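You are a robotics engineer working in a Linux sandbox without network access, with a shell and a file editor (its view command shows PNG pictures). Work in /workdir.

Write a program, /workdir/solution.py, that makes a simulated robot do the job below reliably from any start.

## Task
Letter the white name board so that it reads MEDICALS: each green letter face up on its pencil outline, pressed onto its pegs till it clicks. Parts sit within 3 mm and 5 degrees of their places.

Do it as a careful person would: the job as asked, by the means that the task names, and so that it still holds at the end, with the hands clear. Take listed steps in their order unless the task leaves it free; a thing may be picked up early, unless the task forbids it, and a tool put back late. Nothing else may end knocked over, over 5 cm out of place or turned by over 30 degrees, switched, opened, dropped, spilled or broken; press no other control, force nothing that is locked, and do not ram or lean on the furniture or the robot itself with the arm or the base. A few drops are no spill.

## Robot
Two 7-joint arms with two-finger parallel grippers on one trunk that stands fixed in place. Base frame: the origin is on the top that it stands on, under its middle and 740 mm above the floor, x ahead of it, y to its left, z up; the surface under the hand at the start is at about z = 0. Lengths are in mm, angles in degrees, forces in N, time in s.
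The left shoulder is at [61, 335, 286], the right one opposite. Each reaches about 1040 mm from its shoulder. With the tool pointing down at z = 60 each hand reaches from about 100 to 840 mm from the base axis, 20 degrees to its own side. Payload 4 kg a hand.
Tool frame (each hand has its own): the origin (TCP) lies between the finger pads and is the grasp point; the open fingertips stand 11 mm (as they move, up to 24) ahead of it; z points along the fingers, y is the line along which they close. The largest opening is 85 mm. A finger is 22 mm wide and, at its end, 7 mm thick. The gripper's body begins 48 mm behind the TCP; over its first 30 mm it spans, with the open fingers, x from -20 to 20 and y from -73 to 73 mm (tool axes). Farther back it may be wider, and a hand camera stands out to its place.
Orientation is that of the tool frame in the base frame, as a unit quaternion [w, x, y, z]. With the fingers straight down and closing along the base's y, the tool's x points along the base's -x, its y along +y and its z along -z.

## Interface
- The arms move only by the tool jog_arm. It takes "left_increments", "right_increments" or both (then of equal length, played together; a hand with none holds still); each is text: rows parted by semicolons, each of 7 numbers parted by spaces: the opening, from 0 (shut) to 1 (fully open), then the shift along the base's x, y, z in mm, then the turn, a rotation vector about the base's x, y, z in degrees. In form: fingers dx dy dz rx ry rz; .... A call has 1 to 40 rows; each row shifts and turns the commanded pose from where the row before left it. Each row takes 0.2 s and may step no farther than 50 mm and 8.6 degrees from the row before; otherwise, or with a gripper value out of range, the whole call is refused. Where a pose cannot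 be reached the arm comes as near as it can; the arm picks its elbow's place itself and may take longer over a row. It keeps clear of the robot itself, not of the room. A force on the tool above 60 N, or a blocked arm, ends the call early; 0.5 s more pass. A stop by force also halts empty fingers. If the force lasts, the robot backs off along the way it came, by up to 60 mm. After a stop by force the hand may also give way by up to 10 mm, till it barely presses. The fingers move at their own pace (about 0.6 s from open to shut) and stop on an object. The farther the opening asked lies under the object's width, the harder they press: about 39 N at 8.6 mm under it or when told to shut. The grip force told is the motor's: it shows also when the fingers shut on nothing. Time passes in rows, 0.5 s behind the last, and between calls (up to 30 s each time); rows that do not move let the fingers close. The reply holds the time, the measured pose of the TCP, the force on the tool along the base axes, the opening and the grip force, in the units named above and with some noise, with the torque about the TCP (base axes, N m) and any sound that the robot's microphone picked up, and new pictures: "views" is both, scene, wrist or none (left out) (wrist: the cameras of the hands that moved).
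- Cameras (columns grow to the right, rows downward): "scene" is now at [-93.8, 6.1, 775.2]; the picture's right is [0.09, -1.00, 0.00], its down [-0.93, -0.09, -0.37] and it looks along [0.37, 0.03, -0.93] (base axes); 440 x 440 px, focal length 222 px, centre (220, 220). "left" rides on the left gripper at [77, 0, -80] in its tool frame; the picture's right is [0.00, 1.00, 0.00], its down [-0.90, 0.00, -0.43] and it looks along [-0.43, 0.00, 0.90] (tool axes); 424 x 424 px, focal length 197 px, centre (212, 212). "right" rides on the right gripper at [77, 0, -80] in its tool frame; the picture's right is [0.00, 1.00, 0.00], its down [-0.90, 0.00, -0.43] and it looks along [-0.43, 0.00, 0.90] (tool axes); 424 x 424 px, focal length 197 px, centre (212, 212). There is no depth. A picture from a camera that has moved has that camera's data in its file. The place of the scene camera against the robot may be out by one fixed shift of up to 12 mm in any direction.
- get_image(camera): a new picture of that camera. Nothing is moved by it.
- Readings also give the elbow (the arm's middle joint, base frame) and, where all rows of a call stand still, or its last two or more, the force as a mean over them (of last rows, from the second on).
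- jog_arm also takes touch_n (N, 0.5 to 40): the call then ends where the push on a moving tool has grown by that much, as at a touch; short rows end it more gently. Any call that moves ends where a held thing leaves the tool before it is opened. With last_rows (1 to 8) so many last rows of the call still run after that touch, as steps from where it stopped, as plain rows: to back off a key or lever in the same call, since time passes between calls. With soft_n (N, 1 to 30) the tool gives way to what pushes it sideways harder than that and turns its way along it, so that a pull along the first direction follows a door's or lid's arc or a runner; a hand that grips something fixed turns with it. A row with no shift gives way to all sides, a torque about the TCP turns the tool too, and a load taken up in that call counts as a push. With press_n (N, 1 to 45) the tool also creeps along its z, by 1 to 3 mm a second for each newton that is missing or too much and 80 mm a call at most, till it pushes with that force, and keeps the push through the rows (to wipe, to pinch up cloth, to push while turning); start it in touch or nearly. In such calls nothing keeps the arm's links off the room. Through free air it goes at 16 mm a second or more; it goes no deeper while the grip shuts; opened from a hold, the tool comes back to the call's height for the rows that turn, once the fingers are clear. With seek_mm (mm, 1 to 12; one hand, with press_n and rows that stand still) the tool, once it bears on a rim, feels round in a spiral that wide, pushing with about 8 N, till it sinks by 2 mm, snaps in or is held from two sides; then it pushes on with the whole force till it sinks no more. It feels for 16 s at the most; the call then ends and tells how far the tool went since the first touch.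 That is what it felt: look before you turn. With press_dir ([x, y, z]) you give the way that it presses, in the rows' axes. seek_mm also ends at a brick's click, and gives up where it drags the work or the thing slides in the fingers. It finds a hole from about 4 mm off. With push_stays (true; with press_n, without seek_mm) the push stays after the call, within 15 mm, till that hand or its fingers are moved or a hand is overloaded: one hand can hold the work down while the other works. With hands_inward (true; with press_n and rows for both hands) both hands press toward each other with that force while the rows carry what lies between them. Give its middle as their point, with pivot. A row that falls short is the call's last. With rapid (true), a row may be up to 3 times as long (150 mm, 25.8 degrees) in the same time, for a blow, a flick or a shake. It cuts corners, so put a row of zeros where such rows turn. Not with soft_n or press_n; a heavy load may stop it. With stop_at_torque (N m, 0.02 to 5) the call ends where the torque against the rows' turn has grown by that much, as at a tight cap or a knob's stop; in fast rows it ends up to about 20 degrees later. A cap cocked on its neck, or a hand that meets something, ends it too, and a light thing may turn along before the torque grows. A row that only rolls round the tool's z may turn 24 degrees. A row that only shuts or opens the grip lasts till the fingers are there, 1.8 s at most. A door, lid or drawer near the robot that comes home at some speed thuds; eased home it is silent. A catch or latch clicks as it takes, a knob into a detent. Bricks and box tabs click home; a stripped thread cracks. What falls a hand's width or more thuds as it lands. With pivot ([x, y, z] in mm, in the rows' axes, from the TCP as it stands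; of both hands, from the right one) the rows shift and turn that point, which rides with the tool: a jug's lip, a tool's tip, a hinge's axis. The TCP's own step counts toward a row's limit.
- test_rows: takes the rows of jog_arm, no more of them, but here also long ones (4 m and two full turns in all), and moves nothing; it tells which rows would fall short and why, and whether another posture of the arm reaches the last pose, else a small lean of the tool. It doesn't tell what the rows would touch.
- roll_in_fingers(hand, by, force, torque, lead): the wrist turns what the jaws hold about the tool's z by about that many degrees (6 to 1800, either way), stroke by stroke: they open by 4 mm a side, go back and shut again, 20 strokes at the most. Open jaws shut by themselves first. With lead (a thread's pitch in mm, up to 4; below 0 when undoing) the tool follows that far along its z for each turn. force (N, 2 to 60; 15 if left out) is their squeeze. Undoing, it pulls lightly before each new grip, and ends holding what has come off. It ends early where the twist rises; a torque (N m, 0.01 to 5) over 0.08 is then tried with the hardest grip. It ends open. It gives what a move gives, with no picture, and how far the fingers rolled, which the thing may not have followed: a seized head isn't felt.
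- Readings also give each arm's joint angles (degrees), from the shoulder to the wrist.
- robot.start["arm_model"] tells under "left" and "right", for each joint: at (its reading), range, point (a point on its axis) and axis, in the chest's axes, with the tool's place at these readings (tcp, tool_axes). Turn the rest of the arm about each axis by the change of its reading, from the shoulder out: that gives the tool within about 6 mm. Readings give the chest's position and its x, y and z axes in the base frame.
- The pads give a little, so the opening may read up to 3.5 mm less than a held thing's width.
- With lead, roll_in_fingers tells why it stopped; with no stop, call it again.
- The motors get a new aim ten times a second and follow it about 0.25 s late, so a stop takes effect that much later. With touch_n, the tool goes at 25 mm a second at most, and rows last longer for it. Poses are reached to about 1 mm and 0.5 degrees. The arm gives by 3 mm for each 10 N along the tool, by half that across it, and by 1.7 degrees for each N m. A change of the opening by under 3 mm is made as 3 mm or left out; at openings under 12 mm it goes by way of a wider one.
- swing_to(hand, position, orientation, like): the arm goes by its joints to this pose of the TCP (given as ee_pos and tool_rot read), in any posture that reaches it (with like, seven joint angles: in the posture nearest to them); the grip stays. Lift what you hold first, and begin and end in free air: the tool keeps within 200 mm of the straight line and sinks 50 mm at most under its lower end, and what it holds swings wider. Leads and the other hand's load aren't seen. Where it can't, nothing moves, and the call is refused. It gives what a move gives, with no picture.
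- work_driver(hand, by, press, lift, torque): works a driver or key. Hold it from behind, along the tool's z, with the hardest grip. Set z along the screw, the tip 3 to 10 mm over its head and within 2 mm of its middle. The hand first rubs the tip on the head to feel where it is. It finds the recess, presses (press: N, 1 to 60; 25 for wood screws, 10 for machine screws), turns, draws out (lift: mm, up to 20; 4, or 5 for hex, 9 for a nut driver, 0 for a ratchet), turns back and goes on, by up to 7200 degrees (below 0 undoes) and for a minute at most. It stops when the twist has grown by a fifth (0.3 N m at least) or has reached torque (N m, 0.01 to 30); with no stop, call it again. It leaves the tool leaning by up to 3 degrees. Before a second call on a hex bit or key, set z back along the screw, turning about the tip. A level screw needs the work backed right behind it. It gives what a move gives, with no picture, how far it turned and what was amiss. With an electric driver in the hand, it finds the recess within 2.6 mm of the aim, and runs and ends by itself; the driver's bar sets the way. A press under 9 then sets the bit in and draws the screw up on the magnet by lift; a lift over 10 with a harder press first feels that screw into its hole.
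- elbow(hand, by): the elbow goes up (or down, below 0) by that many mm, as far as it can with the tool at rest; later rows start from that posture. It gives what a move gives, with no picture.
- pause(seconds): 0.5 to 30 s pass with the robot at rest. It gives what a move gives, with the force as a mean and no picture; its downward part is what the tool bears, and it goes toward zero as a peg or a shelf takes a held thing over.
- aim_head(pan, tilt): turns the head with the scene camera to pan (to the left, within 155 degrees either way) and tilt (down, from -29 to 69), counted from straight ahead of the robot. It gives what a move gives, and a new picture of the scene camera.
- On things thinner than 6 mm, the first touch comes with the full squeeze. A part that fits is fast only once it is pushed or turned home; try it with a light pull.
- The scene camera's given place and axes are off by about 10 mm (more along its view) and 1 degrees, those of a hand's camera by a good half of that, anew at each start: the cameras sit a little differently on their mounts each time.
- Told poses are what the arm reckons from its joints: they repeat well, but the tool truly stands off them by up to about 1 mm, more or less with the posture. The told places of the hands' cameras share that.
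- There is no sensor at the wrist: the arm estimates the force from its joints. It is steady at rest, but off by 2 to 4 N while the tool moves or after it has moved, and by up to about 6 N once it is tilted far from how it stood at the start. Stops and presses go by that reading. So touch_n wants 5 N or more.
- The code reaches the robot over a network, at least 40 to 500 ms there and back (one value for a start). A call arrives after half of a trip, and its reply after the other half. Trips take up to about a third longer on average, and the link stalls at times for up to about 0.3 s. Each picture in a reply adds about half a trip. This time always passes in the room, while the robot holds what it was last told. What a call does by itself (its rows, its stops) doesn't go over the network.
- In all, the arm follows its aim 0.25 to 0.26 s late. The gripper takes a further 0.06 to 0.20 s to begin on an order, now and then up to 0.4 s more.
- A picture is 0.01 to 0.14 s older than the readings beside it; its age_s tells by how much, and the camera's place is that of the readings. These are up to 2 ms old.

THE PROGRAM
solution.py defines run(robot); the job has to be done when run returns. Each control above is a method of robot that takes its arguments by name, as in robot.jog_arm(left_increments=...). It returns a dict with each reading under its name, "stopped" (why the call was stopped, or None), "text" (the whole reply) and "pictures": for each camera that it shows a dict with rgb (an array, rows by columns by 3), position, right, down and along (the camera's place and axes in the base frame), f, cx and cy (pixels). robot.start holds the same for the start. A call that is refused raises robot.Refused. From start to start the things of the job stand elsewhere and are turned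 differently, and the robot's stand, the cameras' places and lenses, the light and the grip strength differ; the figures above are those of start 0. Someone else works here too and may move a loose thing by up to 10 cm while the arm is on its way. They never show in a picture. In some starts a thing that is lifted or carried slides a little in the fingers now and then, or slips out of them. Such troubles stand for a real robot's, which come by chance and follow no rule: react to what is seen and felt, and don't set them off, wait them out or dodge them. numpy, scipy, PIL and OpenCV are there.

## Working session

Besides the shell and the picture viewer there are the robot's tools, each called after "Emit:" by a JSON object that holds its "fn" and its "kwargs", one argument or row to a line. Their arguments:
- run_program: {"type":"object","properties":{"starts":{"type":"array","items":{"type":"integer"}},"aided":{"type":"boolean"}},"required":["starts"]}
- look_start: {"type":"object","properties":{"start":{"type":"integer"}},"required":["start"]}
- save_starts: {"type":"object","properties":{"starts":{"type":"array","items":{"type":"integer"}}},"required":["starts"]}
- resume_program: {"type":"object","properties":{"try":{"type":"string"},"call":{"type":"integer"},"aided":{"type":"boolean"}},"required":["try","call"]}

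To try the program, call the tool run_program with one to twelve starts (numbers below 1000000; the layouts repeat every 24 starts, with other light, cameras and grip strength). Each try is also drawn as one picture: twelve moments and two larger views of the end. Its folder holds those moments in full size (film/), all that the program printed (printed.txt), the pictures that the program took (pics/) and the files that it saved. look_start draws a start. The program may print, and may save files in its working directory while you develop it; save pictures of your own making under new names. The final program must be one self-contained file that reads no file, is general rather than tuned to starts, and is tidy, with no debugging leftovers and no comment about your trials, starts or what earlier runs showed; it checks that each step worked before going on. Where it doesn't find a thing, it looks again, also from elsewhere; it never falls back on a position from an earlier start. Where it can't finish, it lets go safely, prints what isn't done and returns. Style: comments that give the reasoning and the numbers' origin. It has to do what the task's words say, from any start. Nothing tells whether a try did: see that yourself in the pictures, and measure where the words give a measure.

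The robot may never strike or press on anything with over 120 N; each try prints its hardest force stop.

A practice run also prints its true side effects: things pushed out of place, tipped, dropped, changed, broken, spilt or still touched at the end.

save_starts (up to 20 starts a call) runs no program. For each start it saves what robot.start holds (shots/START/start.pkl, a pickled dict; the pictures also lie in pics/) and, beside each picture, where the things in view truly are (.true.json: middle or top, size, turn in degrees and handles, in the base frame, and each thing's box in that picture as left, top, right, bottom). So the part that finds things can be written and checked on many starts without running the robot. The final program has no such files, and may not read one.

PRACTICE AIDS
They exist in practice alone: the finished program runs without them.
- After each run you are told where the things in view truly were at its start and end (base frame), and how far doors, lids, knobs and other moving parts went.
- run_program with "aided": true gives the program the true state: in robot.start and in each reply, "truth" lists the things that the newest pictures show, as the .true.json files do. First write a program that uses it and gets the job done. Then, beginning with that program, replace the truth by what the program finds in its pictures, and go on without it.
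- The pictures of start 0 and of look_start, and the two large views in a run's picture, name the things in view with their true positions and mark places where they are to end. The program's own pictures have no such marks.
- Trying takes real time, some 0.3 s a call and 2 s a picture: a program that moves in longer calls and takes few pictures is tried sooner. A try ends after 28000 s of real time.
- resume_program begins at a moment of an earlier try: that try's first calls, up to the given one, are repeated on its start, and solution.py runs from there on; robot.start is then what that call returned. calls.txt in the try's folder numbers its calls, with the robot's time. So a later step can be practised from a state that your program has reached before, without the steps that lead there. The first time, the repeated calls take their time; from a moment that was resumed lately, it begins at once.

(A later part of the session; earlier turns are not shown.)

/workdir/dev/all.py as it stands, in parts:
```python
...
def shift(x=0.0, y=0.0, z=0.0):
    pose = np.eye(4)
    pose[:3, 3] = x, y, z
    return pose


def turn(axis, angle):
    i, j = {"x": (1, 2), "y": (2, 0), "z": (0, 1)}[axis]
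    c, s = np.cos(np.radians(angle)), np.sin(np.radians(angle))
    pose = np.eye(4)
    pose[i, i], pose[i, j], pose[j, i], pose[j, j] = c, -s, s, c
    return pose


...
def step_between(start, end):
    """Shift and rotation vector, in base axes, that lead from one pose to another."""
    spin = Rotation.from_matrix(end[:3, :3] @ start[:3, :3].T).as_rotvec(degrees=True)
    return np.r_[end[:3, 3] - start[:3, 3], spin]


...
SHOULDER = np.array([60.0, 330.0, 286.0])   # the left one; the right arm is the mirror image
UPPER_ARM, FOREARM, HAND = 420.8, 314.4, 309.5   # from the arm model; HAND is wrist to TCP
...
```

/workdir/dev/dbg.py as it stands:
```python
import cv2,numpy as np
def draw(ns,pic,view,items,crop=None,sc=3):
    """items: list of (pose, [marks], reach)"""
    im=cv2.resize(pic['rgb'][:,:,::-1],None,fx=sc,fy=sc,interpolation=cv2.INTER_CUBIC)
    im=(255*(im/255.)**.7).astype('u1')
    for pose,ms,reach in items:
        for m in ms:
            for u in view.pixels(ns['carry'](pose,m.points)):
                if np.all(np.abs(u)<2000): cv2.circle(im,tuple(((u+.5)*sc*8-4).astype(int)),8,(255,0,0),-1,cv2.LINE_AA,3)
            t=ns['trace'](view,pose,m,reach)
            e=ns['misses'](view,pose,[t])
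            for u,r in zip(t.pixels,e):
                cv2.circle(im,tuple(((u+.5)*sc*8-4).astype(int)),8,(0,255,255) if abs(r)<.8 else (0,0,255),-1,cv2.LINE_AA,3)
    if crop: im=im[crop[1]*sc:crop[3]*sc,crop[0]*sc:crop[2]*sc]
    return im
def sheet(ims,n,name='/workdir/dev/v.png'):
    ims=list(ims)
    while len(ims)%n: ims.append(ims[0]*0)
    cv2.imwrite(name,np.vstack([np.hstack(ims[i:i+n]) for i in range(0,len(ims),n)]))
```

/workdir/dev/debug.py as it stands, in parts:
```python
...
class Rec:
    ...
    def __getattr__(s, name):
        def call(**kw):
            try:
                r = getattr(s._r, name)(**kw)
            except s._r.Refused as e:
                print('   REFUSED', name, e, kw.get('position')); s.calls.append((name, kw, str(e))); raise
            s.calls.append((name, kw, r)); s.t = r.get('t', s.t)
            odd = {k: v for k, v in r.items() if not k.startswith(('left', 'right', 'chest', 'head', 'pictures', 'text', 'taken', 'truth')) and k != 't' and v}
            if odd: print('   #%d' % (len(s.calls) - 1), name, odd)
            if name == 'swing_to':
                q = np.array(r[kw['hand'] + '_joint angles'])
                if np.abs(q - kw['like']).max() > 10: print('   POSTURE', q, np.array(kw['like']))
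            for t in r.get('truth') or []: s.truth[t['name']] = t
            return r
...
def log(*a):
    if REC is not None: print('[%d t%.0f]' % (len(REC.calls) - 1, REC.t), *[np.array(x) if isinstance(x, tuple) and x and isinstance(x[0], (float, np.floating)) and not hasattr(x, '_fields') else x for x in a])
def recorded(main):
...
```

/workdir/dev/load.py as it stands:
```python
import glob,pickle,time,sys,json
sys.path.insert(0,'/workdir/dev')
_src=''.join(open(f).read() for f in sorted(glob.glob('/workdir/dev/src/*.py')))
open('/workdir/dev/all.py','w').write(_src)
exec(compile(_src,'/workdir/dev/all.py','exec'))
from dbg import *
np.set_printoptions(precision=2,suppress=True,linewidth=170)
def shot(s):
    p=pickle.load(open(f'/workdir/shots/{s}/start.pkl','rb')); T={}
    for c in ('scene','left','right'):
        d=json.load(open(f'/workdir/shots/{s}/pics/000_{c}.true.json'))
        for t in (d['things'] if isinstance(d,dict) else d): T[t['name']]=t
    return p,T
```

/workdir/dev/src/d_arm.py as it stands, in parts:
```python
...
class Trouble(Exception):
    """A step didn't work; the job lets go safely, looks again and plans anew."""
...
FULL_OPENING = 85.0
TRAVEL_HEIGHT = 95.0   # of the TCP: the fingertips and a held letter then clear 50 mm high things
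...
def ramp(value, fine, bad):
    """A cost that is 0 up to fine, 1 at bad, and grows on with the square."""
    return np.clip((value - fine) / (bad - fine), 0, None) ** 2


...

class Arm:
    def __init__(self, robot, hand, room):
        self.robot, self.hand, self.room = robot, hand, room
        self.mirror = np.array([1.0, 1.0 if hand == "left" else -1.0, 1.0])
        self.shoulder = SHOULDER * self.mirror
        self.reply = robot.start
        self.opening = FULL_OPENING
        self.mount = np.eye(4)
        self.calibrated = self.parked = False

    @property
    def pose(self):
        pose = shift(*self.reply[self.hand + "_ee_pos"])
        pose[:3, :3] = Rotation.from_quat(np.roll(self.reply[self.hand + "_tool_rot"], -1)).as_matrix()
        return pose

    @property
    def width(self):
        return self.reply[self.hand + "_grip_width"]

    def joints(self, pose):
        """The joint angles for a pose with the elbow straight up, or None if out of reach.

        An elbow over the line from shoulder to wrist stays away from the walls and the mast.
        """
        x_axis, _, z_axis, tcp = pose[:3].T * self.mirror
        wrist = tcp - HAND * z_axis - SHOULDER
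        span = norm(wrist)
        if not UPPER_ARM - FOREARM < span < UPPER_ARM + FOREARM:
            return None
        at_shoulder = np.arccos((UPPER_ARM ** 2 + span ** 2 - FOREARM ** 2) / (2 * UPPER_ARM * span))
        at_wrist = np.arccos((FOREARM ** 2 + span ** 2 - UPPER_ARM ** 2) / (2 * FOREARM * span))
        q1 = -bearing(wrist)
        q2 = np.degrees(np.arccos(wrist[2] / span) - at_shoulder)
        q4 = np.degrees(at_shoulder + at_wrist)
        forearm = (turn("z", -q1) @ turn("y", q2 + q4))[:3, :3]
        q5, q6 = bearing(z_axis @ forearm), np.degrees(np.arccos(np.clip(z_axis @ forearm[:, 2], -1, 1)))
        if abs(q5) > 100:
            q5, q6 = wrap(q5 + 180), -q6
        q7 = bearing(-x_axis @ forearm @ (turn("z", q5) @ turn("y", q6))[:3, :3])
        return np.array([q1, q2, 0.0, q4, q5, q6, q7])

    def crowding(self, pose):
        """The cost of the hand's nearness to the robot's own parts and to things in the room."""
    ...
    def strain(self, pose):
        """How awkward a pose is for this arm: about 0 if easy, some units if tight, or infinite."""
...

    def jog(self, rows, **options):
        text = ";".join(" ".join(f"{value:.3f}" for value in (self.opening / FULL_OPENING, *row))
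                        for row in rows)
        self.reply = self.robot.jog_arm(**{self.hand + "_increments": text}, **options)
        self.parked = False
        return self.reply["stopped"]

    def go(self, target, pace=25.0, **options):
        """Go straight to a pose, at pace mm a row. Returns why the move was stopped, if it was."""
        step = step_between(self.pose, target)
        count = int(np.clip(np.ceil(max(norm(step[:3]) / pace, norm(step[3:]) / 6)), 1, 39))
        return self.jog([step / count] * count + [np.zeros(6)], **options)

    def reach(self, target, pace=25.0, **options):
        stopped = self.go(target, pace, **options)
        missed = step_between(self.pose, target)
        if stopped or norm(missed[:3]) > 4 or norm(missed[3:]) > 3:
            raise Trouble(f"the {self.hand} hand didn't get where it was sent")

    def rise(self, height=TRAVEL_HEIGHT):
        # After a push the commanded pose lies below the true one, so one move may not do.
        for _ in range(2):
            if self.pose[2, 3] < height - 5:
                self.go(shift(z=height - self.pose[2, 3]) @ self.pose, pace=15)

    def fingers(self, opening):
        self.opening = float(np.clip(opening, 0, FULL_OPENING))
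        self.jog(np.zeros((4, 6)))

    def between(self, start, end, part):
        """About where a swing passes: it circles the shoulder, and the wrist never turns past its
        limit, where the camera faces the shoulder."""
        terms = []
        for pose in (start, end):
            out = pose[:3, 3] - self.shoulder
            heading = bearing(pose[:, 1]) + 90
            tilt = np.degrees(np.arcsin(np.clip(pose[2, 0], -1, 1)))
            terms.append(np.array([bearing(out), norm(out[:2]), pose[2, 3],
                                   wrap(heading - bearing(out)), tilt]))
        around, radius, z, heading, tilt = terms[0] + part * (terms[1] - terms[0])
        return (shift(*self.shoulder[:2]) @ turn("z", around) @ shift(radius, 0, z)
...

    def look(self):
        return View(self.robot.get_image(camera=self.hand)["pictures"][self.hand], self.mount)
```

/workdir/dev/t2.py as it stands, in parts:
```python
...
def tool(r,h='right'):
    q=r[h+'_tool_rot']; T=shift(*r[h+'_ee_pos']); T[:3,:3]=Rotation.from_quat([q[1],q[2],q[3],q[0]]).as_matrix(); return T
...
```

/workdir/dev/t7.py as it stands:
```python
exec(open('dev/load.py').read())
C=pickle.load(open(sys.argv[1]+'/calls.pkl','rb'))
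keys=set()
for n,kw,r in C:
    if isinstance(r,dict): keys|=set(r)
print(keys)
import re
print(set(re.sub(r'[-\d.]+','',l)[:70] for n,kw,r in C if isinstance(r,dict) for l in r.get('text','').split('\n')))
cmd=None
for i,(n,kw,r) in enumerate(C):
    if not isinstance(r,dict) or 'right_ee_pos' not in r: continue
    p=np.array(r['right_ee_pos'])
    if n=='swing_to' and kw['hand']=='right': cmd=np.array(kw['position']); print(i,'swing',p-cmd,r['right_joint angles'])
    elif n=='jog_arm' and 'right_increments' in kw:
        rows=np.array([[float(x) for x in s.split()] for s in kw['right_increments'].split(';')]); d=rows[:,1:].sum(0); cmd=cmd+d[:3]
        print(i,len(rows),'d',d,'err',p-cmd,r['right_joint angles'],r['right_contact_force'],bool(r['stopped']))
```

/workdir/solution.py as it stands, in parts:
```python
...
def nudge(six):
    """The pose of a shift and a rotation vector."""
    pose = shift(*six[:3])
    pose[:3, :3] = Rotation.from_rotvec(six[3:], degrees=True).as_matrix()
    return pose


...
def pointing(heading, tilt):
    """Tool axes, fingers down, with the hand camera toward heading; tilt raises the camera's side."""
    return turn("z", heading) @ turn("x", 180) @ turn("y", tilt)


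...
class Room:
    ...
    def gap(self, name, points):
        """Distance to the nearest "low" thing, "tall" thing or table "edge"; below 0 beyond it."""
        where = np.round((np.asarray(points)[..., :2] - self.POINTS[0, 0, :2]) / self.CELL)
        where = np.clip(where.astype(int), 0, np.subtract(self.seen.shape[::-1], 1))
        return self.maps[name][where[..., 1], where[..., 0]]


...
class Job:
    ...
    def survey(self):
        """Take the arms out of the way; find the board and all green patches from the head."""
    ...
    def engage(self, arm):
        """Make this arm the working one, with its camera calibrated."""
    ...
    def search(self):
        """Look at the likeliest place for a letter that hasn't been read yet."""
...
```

View /workdir/dev/v.png

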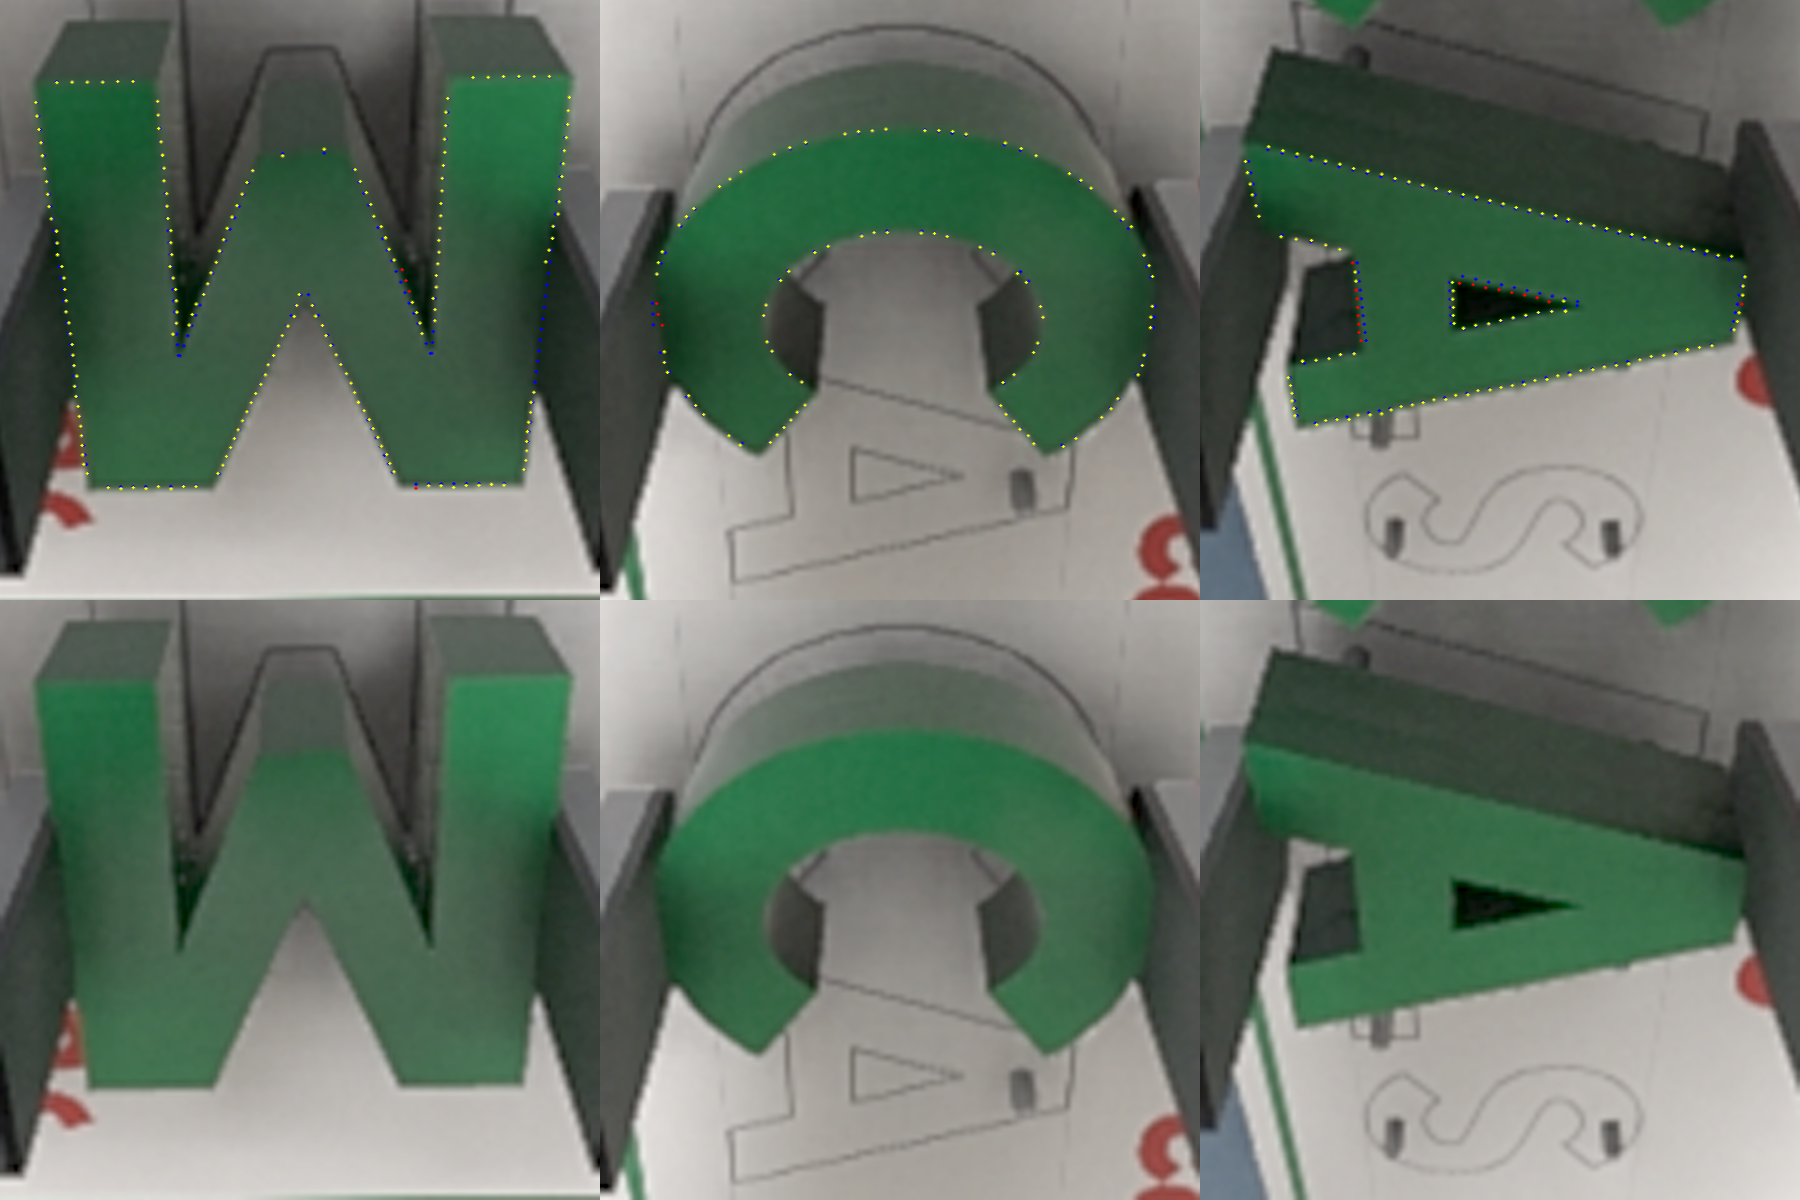

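```bash
cd /workdir; cat > dev/t9.py <<'EOF'
exec(open('dev/load.py').read())
C=pickle.load(open('runs/007_start0/calls.pkl','rb'))
for i in range(120,len(C)):
    n,kw,r=C[i]
    print(i,n,{k:(np.round(v,2) if isinstance(v,list) else v) for k,v in kw.items() if 'incr' not in k}, r if isinstance(r,str) else (r.get('right_ee_pos'),r.get('right_joint angles'),r.get('t')))
print(C[0][2]['arm_model']['right'])
EOF
python3 dev/t9.py; cat dev/kin.py
```

```text
120 swing_to {'hand': 'right', 'position': array([335.41,  -1.24,  97.1 ]), 'like': array([ 71.18,  33.8 ,   0.  , 115.56,  49.59,  41.01,  50.89]), 'orientation': array([ 0.26,  0.14,  0.96, -0.04])} ([336.0, -1.2, 96.5], [69.9, 34.0, -1.4, 115.3, 50.2, 41.7, 50.7], 198.0)
121 jog_arm {} ([335.8, -1.0, 96.5], [70.0, 34.0, -1.4, 115.3, 50.2, 41.7, 50.7], 199.6)
122 get_image {'camera': 'right'} (None, None, None)
123 jog_arm {'touch_n': 8} ([334.1, -2.7, 25.1], [75.0, 43.4, 5.6, 118.1, 59.5, 30.5, 38.0], 203.7)
124 jog_arm {} ([334.2, -2.7, 25.1], [75.0, 43.4, 5.6, 118.1, 59.4, 30.6, 38.1], 205.6)
125 jog_arm {} ([333.7, -3.0, 95.2], [70.6, 33.6, -0.6, 116.5, 51.1, 40.2, 50.2], 207.4)
126 swing_to {'hand': 'right', 'position': array([490.7 ,   8.89,  93.7 ]), 'like': array([ 19.79,  48.86,   0.  , 131.43,  40.1 , -60.22,   0.22]), 'orientation': array([-0.25,  0.75,  0.43,  0.43])} it found no way there; nothing moved
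127 swing_to {'hand': 'right', 'position': array([409.7 ,   9.28, 124.45]), 'like': array([ 34.89,  33.51,   0.  ,  99.25, -20.69,  45.74,  91.55]), 'orientation': array([-0.11,  0.55,  0.82,  0.07])} ([409.6, 9.8, 124.5], [35.4, 33.6, 0.9, 99.0, -21.2, 46.2, 92.2], 212.1)
128 swing_to {'hand': 'right', 'position': array([490.7 ,   8.89,  93.7 ]), 'like': array([ 19.79,  48.86,   0.  , 131.43,  40.1 , -60.22,   0.22]), 'orientation': array([-0.25,  0.75,  0.43,  0.43])} it found no way there; nothing moved
{'at': [-48.98, 43.97, -90.98, 100.18, 44.35, 83.33, 131.15], 'range': [[-175.0, 175.0], [-126.0, 126.0], [-175.0, 175.0], [2.0, 145.0], [-175.0, 175.0], [-117.0, 117.0], [-175.0, 175.0]], 'point': [[60.0, -330.0, -128.3], [55.9, -333.5, 0.0], [147.0, -447.9, 151.4], [239.8, -554.7, 307.3], [373.0, -395.5, 287.6], [442.1, -316.2, 275.4], [442.1, -316.1, 107.9]], 'axis': [[0.0, 0.0, 1.0], [0.7545, 0.6563, 0.0], [-0.4556, 0.5239, -0.7197], [-0.4851, 0.5317, 0.6942], [-0.654, -0.7476, 0.1156], [-0.7526, 0.6584, -0.0003], [-0.0006, -0.0002, 1.0]], 'slides': [False, False, False, False, False, False, False], 'tcp': [442.2, -316.0, -34.1], 'tool_axes': [[-1.0, 0.0006, -0.0006], [0.0006, 1.0, 0.0002], [0.0006, 0.0002, -1.0]]}
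def ry(d): return Rot.from_euler('y', d, degrees=True).as_matrix()
UPPER,FORE,HAND=420.8,314.4,309.5
MIR=np.diag([1.,-1,1])
def ik(h,p,R,swivel=0):
    p=np.array(p,float)
    if h=='right': p=MIR@p; R=MIR@R@MIR
    S=np.array([60,330,286.]); W=p-HAND*R[:,2]; d=W-S; L=np.linalg.norm(d)
    if L>UPPER+FORE-1: return None
    u=d/L; up=np.array([0,0,1.])-u[2]*u; up/=np.linalg.norm(up); up=rv(u*swivel)@up
    a=(UPPER**2-FORE**2+L*L)/(2*L)
    if abs(a)>UPPER: return None
    e=u*a+up*np.sqrt(UPPER**2-a*a); f=d-e
    q1=-np.degrees(np.arctan2(e[1],e[0])); q2=np.degrees(np.arccos(e[2]/UPPER))
    if abs((q1+np.degrees(np.arctan2(d[1],d[0]))+180)%360-180)>120: q1=(q1+360)%360-180; q2=-q2
    A=rz(-q1)@ry(q2); g=A.T@f
    q3=np.degrees(np.arctan2(g[1],g[0])); q4=np.degrees(np.arccos(g[2]/FORE))
    A=A@rz(q3)@ry(q4); g=A.T@R[:,2]
    q5=np.degrees(np.arctan2(g[1],g[0])); q6=np.degrees(np.arccos(np.clip(g[2],-1,1)))
    if abs(q5)>100: q5=(q5+360)%360-180; q6=-q6
    A=A@rz(q5)@ry(q6); g=A.T@R[:,0]
    q7=np.degrees(np.arctan2(-g[1],-g[0]))
    return np.array([q1,q2,q3,q4,q5,q6,q7])
```

```bash
cd /workdir; cat > dev/t9.py <<'EOF'
exec(open('dev/load.py').read())
def fk(q,mirror):
    p=shift(*SHOULDER)@turn('z',-q[0])@turn('y',q[1])@shift(z=UPPER_ARM)@turn('z',q[2])@turn('y',q[3])@shift(z=FOREARM)@turn('z',q[4])@turn('y',q[5])@shift(z=HAND)@turn('z',q[6]+180)
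    M=np.diag([*mirror,1.]); return M@p@M
m=(1,-1,1)
for a,b in (([35.4, 33.6, 0.9, 99.0, -21.2, 46.2, 92.2],[ 19.79,  48.86,   0.  , 131.43,  40.1 , -60.22,   0.22]),([70.6, 33.6, -0.6, 116.5, 51.1, 40.2, 50.2],[ 19.79,  48.86,   0.  , 131.43,  40.1 , -60.22,   0.22])):
    for s in np.linspace(0,1,11):
        q=np.array(a)+s*(np.array(b)-a); p=fk(q,m); print(round(s,1),p[:3,3],p[:3,2],p[:3,0])
EOF
python3 dev/t9.py
```

```text
0.0 [410.57   8.79 124.71] [-0.1   0.24 -0.97] [-0.37  0.89  0.26]
0.1 [451.83 -19.76  95.55] [ 0.04  0.2  -0.98] [-0.25  0.95  0.18]
0.2 [488.15 -43.61  74.59] [ 0.16  0.17 -0.97] [-0.15  0.98  0.15]
0.3 [518.31 -60.47  60.48] [ 0.28  0.17 -0.95] [-0.06  0.99  0.16]
0.4 [541.11 -69.06  51.82] [ 0.37  0.19 -0.91] [0.   0.98 0.21]
0.5 [555.46 -69.16  47.55] [ 0.44  0.25 -0.86] [0.05 0.95 0.3 ]
0.6 [560.53 -61.5   47.12] [ 0.49  0.32 -0.81] [0.08 0.91 0.41]
0.7 [555.94 -47.6   50.65] [ 0.51  0.42 -0.75] [0.1  0.84 0.54]
0.8 [541.95 -29.57  58.83] [ 0.51  0.53 -0.68] [0.13 0.73 0.67]
0.9 [519.59  -9.87  72.78] [ 0.48  0.64 -0.6 ] [0.17 0.6  0.78]
1.0 [490.72   8.87  93.69] [ 0.43  0.75 -0.5 ] [0.25 0.43 0.87]
0.0 [335.19  -2.81  95.59] [ 0.48 -0.13 -0.87] [-0.83  0.24 -0.5 ]
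0.1 [337.2    2.    65.22] [ 0.39 -0.06 -0.92] [-0.83  0.4  -0.38]
0.2 [339.55   8.64  41.6 ] [ 0.31  0.03 -0.95] [-0.8   0.55 -0.24]
0.3 [343.8   16.78  25.06] [ 0.24  0.13 -0.96] [-0.72  0.68 -0.09]
0.4 [351.32  25.58  15.76] [ 0.19  0.24 -0.95] [-0.61  0.79  0.07]
0.5 [363.22  33.8   13.59] [ 0.17  0.35 -0.92] [-0.48  0.85  0.24]
0.6 [380.11  39.89  18.27] [ 0.17  0.46 -0.87] [-0.32  0.86  0.4 ]
0.7 [402.11  42.11  29.3 ] [ 0.2   0.57 -0.8 ] [-0.16  0.82  0.54]
0.8 [428.69  38.68  46.06] [ 0.26  0.65 -0.71] [0.   0.74 0.68]
0.9 [458.77  28.03  67.8 ] [ 0.34  0.72 -0.61] [0.14 0.6  0.78]
1.0 [490.72   8.87  93.69] [ 0.43  0.75 -0.5 ] [0.25 0.43 0.87]
```

```bash
cd /workdir; python3 dev/t7.py runs/007_start0 | tail -n +3 | awk '($1>=17 && $1<=23)||($1>=47 && $1<=62)||($1>=86&&$1<=101)' | cut -c1-200; cat runs/007_start0/calls.txt | sed -n 58,64p | cut -c1-250
```

```text
17 6 d [ 0.   0.  71.2  0.   0.   0. ] err [0.14 0.1  0.56] [28.7, 29.0, -1.4, 113.4, 0.8, 37.7, 24.4] [-3.7, -0.2, 0.7] False
18 swing [ 0.24 -0.22 -0.72] [78.6, 35.9, 2.6, 99.0, -2.0, 45.2, 111.8]
20 10 d [  0.96   0.29 -43.43  -0.12   0.47  -0.53] err [-0.02 -0.31  0.52] [77.5, 40.4, 1.6, 100.6, -2.2, 39.4, 111.6] [-2.4, -0.2, 2.0] False
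22 14 d [  0.     0.   -12.65   0.     0.     0.  ] err [-0.42 -0.11  3.17] [77.3, 41.5, 1.3, 100.8, -2.0, 38.0, 111.4] [-3.0, -2.2, 2.4] True
23 3 d [ 0.  0. -1.  0.  0.  0.] err [-0.32 -0.01  4.17] [77.4, 41.5, 1.3, 100.8, -1.9, 38.0, 111.4] [-3.1, -2.7, 4.2] False
47 6 d [ 0.   0.  71.7  0.   0.   0. ] err [ 0.97 -0.56 -0.1 ] [12.3, 20.9, 2.2, 129.9, -1.1, 29.3, -128.5] [-1.8, -1.1, 0.1] False
48 swing [-0.34 -0.47  0.25] [62.1, 20.0, -1.7, 131.5, 1.3, 28.7, 31.9]
50 10 d [ -0.38   1.49 -44.48  -0.29   0.08   0.49] err [0.04 0.44 0.33] [62.5, 27.7, -1.5, 133.6, 2.2, 18.8, 31.3] [-2.1, -0.1, 2.1] False
52 2 d [-0.59 -0.38  0.42 -0.54  0.3  -0.04] err [0.93 0.02 0.61] [62.0, 27.8, -1.8, 133.0, 2.0, 20.0, 31.6] [-2.3, 0.6, 1.2] False
54 2 d [-0.5   0.16 -0.23  0.08 -0.07 -0.06] err [ 0.23 -0.04  0.94] [62.2, 27.8, -1.8, 133.2, 2.0, 19.9, 31.5] [-2.1, -0.4, 1.4] False
56 2 d [ 0.59  0.37 -0.11  0.11 -0.02 -0.09] err [0.63 0.49 0.65] [62.1, 27.9, -1.8, 132.9, 2.0, 20.1, 31.5] [-1.8, 0.8, 1.7] False
58 2 d [-0.33 -0.56  0.12  0.06 -0.01 -0.08] err [0.97 0.05 0.63] [62.0, 27.8, -1.8, 133.1, 2.1, 20.0, 31.6] [-1.2, 1.0, 1.8] False
60 2 d [-0.43  0.29  0.05  0.1  -0.01  0.  ] err [ 0.59 -0.24  0.28] [62.2, 27.8, -1.8, 133.2, 2.0, 19.9, 31.5] [-1.5, 1.0, 1.1] False
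61 13 d [  0.     0.   -11.94   0.     0.     0.  ] err [0.89 0.86 3.82] [62.3, 29.4, -1.7, 133.4, 2.2, 18.1, 31.3] [-2.7, 0.8, 3.7] True
62 3 d [ 0.  0. -1.  0.  0.  0.] err [0.99 0.96 4.72] [62.3, 29.4, -1.7, 133.4, 2.2, 18.0, 31.3] [-2.9, 0.5, 5.5] False
86 6 d [ 0.  0. 70.  0.  0.  0.] err [-0.43  0.17 -0.3 ] [15.7, 26.0, -3.4, 121.3, 19.7, 27.4, 114.6] [-2.4, -0.7, -0.2] False
87 swing [ 0.44  0.04 -0.25] [64.3, 21.5, -0.9, 129.8, 9.0, 37.5, 24.2]
89 10 d [ -0.4    2.11 -42.23  -0.52  -0.44   0.91] err [ 0.33 -0.47 -0.22] [66.3, 28.7, 0.4, 131.7, 11.8, 29.0, 21.3] [-2.8, -1.7, -1.2] False
91 2 d [ 0.01  0.83  0.16  0.34  0.58 -0.71] err [ 0.52 -0.01 -0.38] [65.1, 28.6, -0.2, 131.6, 10.9, 28.8, 21.9] [-1.6, -0.9, -1.7] False
93 2 d [ 0.11 -0.4  -0.06 -0.05  0.33  0.06] err [ 0.61 -0.41  0.08] [64.2, 28.6, -0.7, 131.5, 10.5, 29.1, 22.7] [-2.7, -0.9, -0.8] False
95 2 d [-0.03  0.47 -0.12  0.07 -0.19 -0.03] err [ 0.24 -0.08 -0.3 ] [65.2, 28.6, -0.2, 131.6, 10.9, 28.8, 21.9] [-2.3, -1.5, -0.3] False
97 2 d [ 0.25 -0.61  0.24 -0.01  0.32 -0.03] err [ 0.19 -0.37 -0.44] [64.2, 28.7, -0.7, 131.5, 10.6, 29.0, 22.7] [-2.6, -0.7, -0.9] False
99 2 d [-0.02  0.52  0.28 -0.02 -0.25  0.07] err [ 0.1  -0.89  0.18] [64.2, 28.5, -0.7, 131.5, 10.5, 29.2, 22.7] [-2.8, 0.1, -0.7] False
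100 13 d [  0.     0.   -11.71   0.     0.     0.  ] err [0.3  0.31 6.79] [64.7, 29.5, -0.4, 131.5, 10.9, 28.2, 22.1] [-2.5, 1.4, -0.3] True
101 3 d [ 0.  0. -1.  0.  0.  0.] err [ 0.4  -0.09  7.69] [64.9, 29.5, -0.3, 131.6, 11.0, 28.2, 21.9] [-3.1, 1.7, 2.3] False
58 118.7 s jog_arm
59 118.8 s get_image
60 119.8 s jog_arm
61 122.8 s jog_arm
62 123.9 s jog_arm
63 125.1 s jog_arm
64 126.2 s jog_arm
```

```bash
cd /workdir; cat > dev/t9.py <<'EOF'
exec(open('dev/load.py').read())
def fk(q,mirror):
    p=shift(*SHOULDER)@turn('z',-q[0])@turn('y',q[1])@shift(z=UPPER_ARM)@turn('z',q[2])@turn('y',q[3])@shift(z=FOREARM)@turn('z',q[4])@turn('y',q[5])@shift(z=HAND)@turn('z',q[6]+180)
    M=np.diag([*mirror,1.]); return M@p@M
for s in range(24):
    p,T=shot(s)
    for h,m in (('left',(1,1,1)),('right',(1,-1,1))):
        q=np.array(p[h+'_joint angles']); P=shift(*p[h+'_ee_pos']); P[:3,:3]=Rotation.from_quat(np.roll(p[h+'_tool_rot'],-1)).as_matrix()
        print(s,h[0],q.round(),P[:3,3].round(),np.round(p[h+'_elbow']),step_between(P,fk(q,m)).round(1))
EOF
python3 dev/t9.py
```

```text
0 l [ 11.  35. -32.  64.  18.  86. 141.] [536.  91. 303.] [295. 293. 633.] [ 5.2 -2.4 -3.2 -0.1 -0.   0. ]
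0 r [-49.  44. -91. 100.  44.  83. 131.] [ 442. -316.  252.] [ 240. -555.  593.] [15.3  0.4 -8.8  0.  -0.1 -0.1]
1 l [  44.   28.   68.   96.  -27.   74. -150.] [479. 342. 257.] [214. 196. 654.] [-12.7   2.6   6.1  -0.   -0.   -0. ]
1 r [  0.  23. -38.  92.  15.  70. 139.] [ 439. -137.  262.] [ 219. -336.  675.] [ 7.4  1.6 -2.8 -0.  -0.   0. ]
2 l [-11.  19. -50.  84.  15.  83. 141.] [431. 163. 339.] [191. 363. 684.] [10.2 -2.1 -2.8 -0.   0.  -0. ]
2 r [-35.  36. -78.  86.  35.  86. 137.] [ 479. -258.  303.] [ 252. -476.  631.] [13.2  1.1 -7.2  0.1  0.1 -0.1]
3 l [  5.  18. -31.  84.   9.  80. 144.] [438. 141. 322.] [190. 326. 686.] [ 6.1 -1.3 -1.9  0.   0.  -0.1]
3 r [-38.  31. -77.  83.  30.  90. 143.] [ 469. -275.  340.] [ 222. -470.  649.] [14.1  0.5 -6.4  0.   0.  -0.1]
4 l [-13.  25. -38.  90.  16.  70. 152.] [491. 234. 254.] [230. 377. 668.] [ 7.8 -0.2 -3.3 -0.  -0.   0. ]
4 r [-26.  32. -65.  84.  29.  82. 141.] [ 492. -232.  297.] [ 254. -435.  644.] [11.4  0.8 -6.2  0.   0.1 -0.1]
5 l [  32.   29.   63.   96.  -27.   72. -144.] [487. 395. 240.] [242. 225. 650.] [-11.1   0.8   6.1  -0.   -0.1   0. ]
5 r [ 40.  18.  -4.  81.   1.  81. 135.] [375. -27. 330.] [ 159. -252.  687.] [ 1.6 -0.6 -0.7 -0.   0.1  0. ]
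6 l [-12.  25. -35.  92.  15.  68. 154.] [489. 236. 241.] [231. 372. 668.] [ 7.2  0.1 -2.5 -0.  -0.1  0.1]
6 r [-35.  30. -74.  81.  29.  90. 144.] [ 474. -267.  345.] [ 223. -458.  652.] [13.2 -0.1 -6.   0.  -0.  -0. ]
7 l [ 13.  42. -27.  59.  18.  82. 144.] [584.  83. 249.] [336. 273. 598.] [ 4.8 -0.7 -3.9  0.1 -0.1  0.1]
7 r [   1.   29.   40.   82.  -19.   76. -140.] [ 508. -524.  260.] [ 270. -334.  650.] [-7.3  1.4  4.3  0.   0.  -0. ]
8 l [  18.   13.   48.   93.  -10.   78. -148.] [424. 462. 319.] [159. 306. 694.] [-9.8 -0.2  2.8  0.  -0.1 -0. ]
8 r [ 46.  37.   1.  57.  -0.  86. 134.] [453.  80. 290.] [ 239. -149.  621.] [ 0.9 -0.8  0.   0.   0.   0. ]
9 l [-127.  -47.  -76.   95.  -46.   96. -130.] [444. 313. 287.] [241.  75. 568.] [ 1.9 11.8  8.9 -0.   0.1  0. ]
9 r [ 10.  24. -30.  84.  12.  76. 139.] [ 448. -102.  286.] [ 224. -308.  673.] [ 6.2  1.2 -2.5 -0.1 -0.1  0. ]
10 l [   8.    6.   28.  102.   -3.   73. -160.] [387. 428. 300.] [104. 330. 704.] [-6.1  1.   0.8 -0.  -0.   0.1]
10 r [ 52.  28.  -0.  75.   0.  78. 128.] [371.  66. 282.] [ 185. -180.  658.] [ 0.6 -0.   0.1 -0.   0.1  0.1]
11 l [ -4.  18. -40.  83.  11.  83. 144.] [433. 155. 343.] [184. 345. 688.] [ 8.4 -1.2 -2.2 -0.  -0.   0.1]
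11 r [-17.  32. -51.  87.  25.  73. 142.] [ 501. -210.  248.] [ 266. -400.  646.] [ 9.9  0.3 -4.8 -0.  -0.  -0. ]
12 l [  0.  13. -27.  92.   6.  76. 152.] [420. 188. 312.] [153. 336. 696.] [ 6.  -0.2 -1.1 -0.  -0.   0. ]
12 r [ -2.  21. -41.  83.  14.  81. 140.] [ 440. -137.  326.] [ 204. -341.  681.] [ 7.8  1.4 -3.  -0.   0.   0. ]
13 l [-23.  29. -56.  86.  24.  78. 145.] [491. 234. 282.] [241. 415. 656.] [10.5 -0.2 -4.9  0.  -0.1  0. ]
13 r [  1.  24. -38.  92.  15.  70. 138.] [ 441. -132.  256.] [ 226. -335.  673.] [ 7.6  1.8 -2.7  0.1  0.   0. ]
14 l [ 14.  35. -26.  63.  14.  86. 143.] [537.  82. 300.] [291. 276. 633.] [ 4.5 -1.2 -2.9  0.   0.1 -0.1]
14 r [-43.  36. -84.  89.  36.  87. 138.] [ 461. -288.  309.] [ 231. -503.  630.] [14.8  0.5 -7.1  0.   0.   0. ]
15 l [ 34.  22.   2.  71.  -1.  87. 148.] [454.  74. 350.] [192. 247. 677.] [ 0.4  1.2  0.2 -0.   0.1  0. ]
15 r [112. -32.  66. 102.  29.  92. 132.] [ 355. -291.  348.] [ 151. -530.  645.] [ -2.2 -11.9  -6.    0.1   0.    0. ]
16 l [-43.  35. -71.  94.  34.  76. 146.] [477. 323. 250.] [226. 498. 634.] [12.9  2.1 -7.   0.1  0.   0. ]
16 r [ 11.  24. -29.  86.  12.  73. 139.] [ 448. -102.  270.] [ 227. -305.  671.] [ 5.6  1.6 -1.9  0.  -0.1 -0.1]
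17 l [-29.  28. -60.  89.  25.  77. 147.] [478. 258. 282.] [226. 431. 659.] [11.6  0.4 -5.1 -0.  -0.   0. ]
17 r [ -7.  20. -44.  89.  14.  76. 141.] [ 432. -157.  301.] [ 198. -355.  683.] [ 8.9  1.6 -2.5 -0.  -0.1  0. ]
18 l [-14.  32. -51.  82.  25.  78. 142.] [506. 198. 273.] [267. 391. 647.] [ 9.6 -1.6 -5.1 -0.  -0.   0. ]
18 r [-26.  27. -58.  85.  23.  81. 148.] [ 484. -248.  305.] [ 225. -421.  662.] [10.9 -0.1 -4.7 -0.   0.   0. ]
19 l [-28.  24. -57.  80.  20.  87. 152.] [477. 261. 348.] [203. 415. 672.] [11.3  0.2 -4.1  0.  -0.   0. ]
19 r [-15.  16. -48.  90.  12.  80. 146.] [ 420. -187.  327.] [ 167. -366.  691.] [ 9.5  0.1 -2.7 -0.   0.   0.1]
20 l [  0.  20. -38.  84.  13.  80. 141.] [439. 137. 317.] [202. 337. 682.] [ 7.6 -1.4 -2.7 -0.   0.  -0.1]
20 r [-40.  29. -75.  83.  28.  89. 146.] [ 462. -286.  344.] [ 204. -466.  657.] [14.3 -1.4 -5.9  0.  -0.  -0.2]
21 l [-46.  32. -98.  95.  32.  90. 127.] [389. 245. 339.] [202. 499. 644.] [17.7 -1.6 -6.7 -0.1  0.   0. ]
21 r [ 18.  22. -20.  79.   7.  80. 142.] [450. -92. 314.] [ 209. -287.  677.] [ 3.8  0.5 -1.5 -0.  -0.  -0.1]
22 l [ 11.  24. -27.  90.  11.  69. 140.] [447. 108. 249.] [226. 303. 671.] [ 4.7 -1.3 -2.2  0.   0.1 -0. ]
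22 r [-39.  36. -67.  89.  34.  78. 149.] [ 504. -324.  256.] [ 244. -489.  629.] [11.2 -0.8 -7.1 -0.   0.1  0. ]
23 l [ -0.  18. -35.  86.  10.  79. 145.] [434. 154. 319.] [185. 337. 687.] [ 7.8 -1.1 -1.5 -0.  -0.1  0. ]
23 r [-17.  31. -50.  88.  25.  72. 143.] [ 499. -216.  244.] [ 262. -400.  648.] [ 9.7  0.6 -4.8  0.1 -0.   0.1]
```

```bash
cd /workdir; python3 - <<'EOF'
s=open('dev/src/d_arm.py').read()
a=s.index('class Arm:'); b=s.index('    def joints(self, pose):')
s=s[:a]+'''class Arm:
    def __init__(self, robot, hand, room):
        self.robot, self.hand, self.room = robot, hand, room
        self.mirror = np.array([1.0, 1.0 if hand == "left" else -1.0, 1.0])
        self.shoulder = SHOULDER * self.mirror
        self.reply = robot.start
        # Each move ends about 0.4 mm off, anew, so steps are reckoned from the commanded pose.
        self.aimed = self.pose
        self.opening = FULL_OPENING
        self.mount = np.eye(4)
        self.calibrated = self.parked = self.clicked = False

    @property
    def pose(self):
        pose = shift(*self.reply[self.hand + "_ee_pos"])
        pose[:3, :3] = Rotation.from_quat(np.roll(self.reply[self.hand + "_tool_rot"], -1)).as_matrix()
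        return pose

    @property
    def width(self):
        return self.reply[self.hand + "_grip_width"]

    @property
    def push(self):
        """The upward force on the tool."""
        return self.reply[self.hand + "_contact_force"][2]

    def forward(self, q):
        """The tool's pose at these joint angles."""
        flip = np.diag([*self.mirror, 1.0])
        return (flip @ shift(*SHOULDER) @ turn("z", -q[0]) @ turn("y", q[1]) @ shift(z=UPPER_ARM)
                @ turn("z", q[2]) @ turn("y", q[3]) @ shift(z=FOREARM) @ turn("z", q[4])
                @ turn("y", q[5]) @ shift(z=HAND) @ turn("z", q[6] + 180) @ flip)

'''+s[b:]
a=s.index('    def jog(self, rows'); b=s.index('    def look(self):')
s=s[:a]+'''    def jog(self, rows, **options):
        """Play rows of shifts and turns. Returns why the move was stopped, if it was."""
        text = ";".join(" ".join(f"{value:.3f}" for value in (self.opening / FULL_OPENING, *row))
                        for row in rows)
        self.reply = self.robot.jog_arm(**{self.hand + "_increments": text}, **options)
        self.parked = False
        self.clicked |= any(sound in str(self.reply.get("heard")) for sound in ("snap", "click"))
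        step = nudge(np.sum(rows, 0))
        self.aimed = self.aimed.copy()
        self.aimed[:3, :3] = step[:3, :3] @ self.aimed[:3, :3]
        self.aimed[:3, 3] += step[:3, 3]
        if self.reply["stopped"] or "press_n" in options:
            self.aimed = self.pose
        return self.reply["stopped"]

    def go(self, target, pace=25.0, **options):
        """Go straight to a pose, at pace mm a row."""
        step = step_between(self.aimed, target)
        count = int(np.clip(np.ceil(max(norm(step[:3]) / pace, norm(step[3:]) / 6)), 1, 39))
        return self.jog([step / count] * count + [np.zeros(6)], **options)

    def reach(self, target, pace=25.0, **options):
        stopped = self.go(target, pace, **options)
        missed = step_between(self.pose, target)
        if stopped or norm(missed[:3]) > 4 or norm(missed[3:]) > 3:
            self.aimed = self.pose
            raise Trouble(f"the {self.hand} hand didn't get where it was sent")

    def rise(self, height=TRAVEL_HEIGHT):
        # A move ends early where a held letter slips out, so one may not do.
        for _ in range(3):
            if self.pose[2, 3] < height - 5:
                self.go(shift(z=height - self.pose[2, 3]) @ self.pose, pace=15)
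                self.aimed = self.aimed if abs(self.pose[2, 3] - height) < 5 else self.pose

    def fingers(self, opening):
        self.opening = float(np.clip(opening, 0, FULL_OPENING))
        self.jog(np.zeros((4, 6)))

    def swing_cost(self, start, end):
        """The worst of a swing, in which all joints turn evenly from one set of angles to another."""
        poses = [self.forward(start + part * (end - start)) for part in np.linspace(0, 1, 9)]
        path = np.array([pose[:3, 3] for pose in poses])
        lower = min(path[0, 2], path[-1, 2])
        # The robot takes another way if the tool would sink by 50 mm or bow out by 200 mm.
        floor = max(lower - 30, min(lower, TRAVEL_HEIGHT) - 5)
        bow = norm(path - np.linspace(path[0], path[-1], 9), axis=1).max()
        return (max(map(self.crowding, poses[1:-1])) + ramp(floor - path[:, 2].min(), 0, 10)
                + ramp(bow, 150, 190))

    def swing(self, joints, target):
        """Go by the joints to a pose in free air. Tells whether the robot took the order."""
        try:
            self.reply = self.robot.swing_to(
                hand=self.hand, position=target[:3, 3].tolist(), like=joints.tolist(),
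                orientation=np.roll(Rotation.from_matrix(target[:3, :3]).as_quat(), 1).tolist())
        except self.robot.Refused:
            return False
        self.parked, self.aimed = False, target
        if self.reply["stopped"]:
            self.aimed = self.pose
            raise Trouble(f"the {self.hand} arm was stopped on its way")
        return True

    def travel(self, target):
        """Swing to a pose, by way of roomier postures if the direct path is tight or refused."""
        goal = self.joints(target)
        if goal is None:
            raise Trouble(f"the {self.hand} arm doesn't reach there")
        self.rise()
        for left in (3, 2, 1, 0):
            here = np.array(self.reply[self.hand + "_joint angles"])
            direct = self.swing_cost(here, goal)
            fine = max(self.crowding(self.pose), self.crowding(target)) + 0.3
            if (direct < fine or not left) and self.swing(goal, target):
                return
            # Halfway postures, with the shoulder, the elbow and the wrist's bend varied.
            changes = np.array([(a, b, 0, c, 0, -b - c, 0) for a, b, c in itertools.product(
                (0, -20, 20), (0, -6, -12, -24), (0, -20, 20))])
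            cost, stop = min(((max(self.swing_cost(here, q), self.swing_cost(q, goal),
                                   self.crowding(self.forward(q))) + norm(change) / 150, q)
                              for change in changes for q in [(here + goal) / 2 + change]
                              if 10 < q[3] < 142 and abs(q[5]) < 112), key=lambda option: option[0])
            log("via", self.hand, round(direct, 2), round(cost, 2), round(fine, 2), stop - (here + goal) / 2)
            if fine <= direct < cost + 0.2 and self.swing(goal, target):
                return
            self.swing(stop, self.forward(stop))
        raise Trouble(f"the {self.hand} arm found no way")

    def park(self):
        """High up and straight ahead of the shoulder, or as near to that as is over the table."""
        if not self.parked:
            poses = [shift(*self.shoulder[:2]) @ turn("z", around) @ shift(360, 0, 470)
                     @ pointing(0, 0) for around in sorted(range(-60, 61, 5), key=abs)]
            self.travel(max(poses, key=lambda pose: min(self.room.gap("edge", pose[:3, 3]), 130)))
            self.parked = True

'''+s[b:]
open('dev/src/d_arm.py','w').write(s)
EOF
cat > dev/x2.py <<'EOF'
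def main(robot):
    job = Job(robot)
    job.survey()
    for arm in job.arms[::-1]: job.engage(arm)
    while len(job.loose) < 8 and job.leads: job.search()
    shots = []
    for name, pose in list(job.loose.items()):
        if name == 'I': continue
        def tools(arm):
            return [t for h in range(0, 360, 45) for t in [shift(*pose[:2, 3], 52) @ pointing(h, 0)] if arm.strain(t) < 4]
        arm = max(job.arms, key=lambda a: len(tools(a)))
        job.engage(arm)
        for t in sorted(tools(arm), key=lambda t: arm.joints(t)[6]):
            if arm.pose[2, 3] < 60 and norm(arm.pose[:2, 3] - t[:2, 3]) < 5:
                arm.swing(arm.joints(t), t)
            else:
                arm.travel(shift(z=50) @ t); arm.go(t)
            arm.jog(np.zeros((2, 6)))
            shots.append((name, pose, arm.hand, arm.mount, robot.get_image(camera=arm.hand)['pictures'][arm.hand]))
    pickle.dump(shots, open('faces.pkl', 'wb'))
    for arm in job.arms: arm.park()
run = recorded(main)
EOF
sed -i 's/if not k.startswith((.left., .right.,/if not k.startswith(("left", "right",/; s/odd = {k: v for k, v in r.items() if not k.startswith((/odd = {k: v for k, v in r.items() if not k.startswith((/' dev/debug.py; grep -n "odd =" dev/debug.py
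cat dev/src/*.py dev/debug.py dev/x2.py > solution.py; python3 -c "import solution"
```

```text
16:            odd = {k: v for k, v in r.items() if not k.startswith(("left", "right", 'chest', 'head', 'pictures', 'text', 'taken', 'truth')) and k != 't' and v}
```

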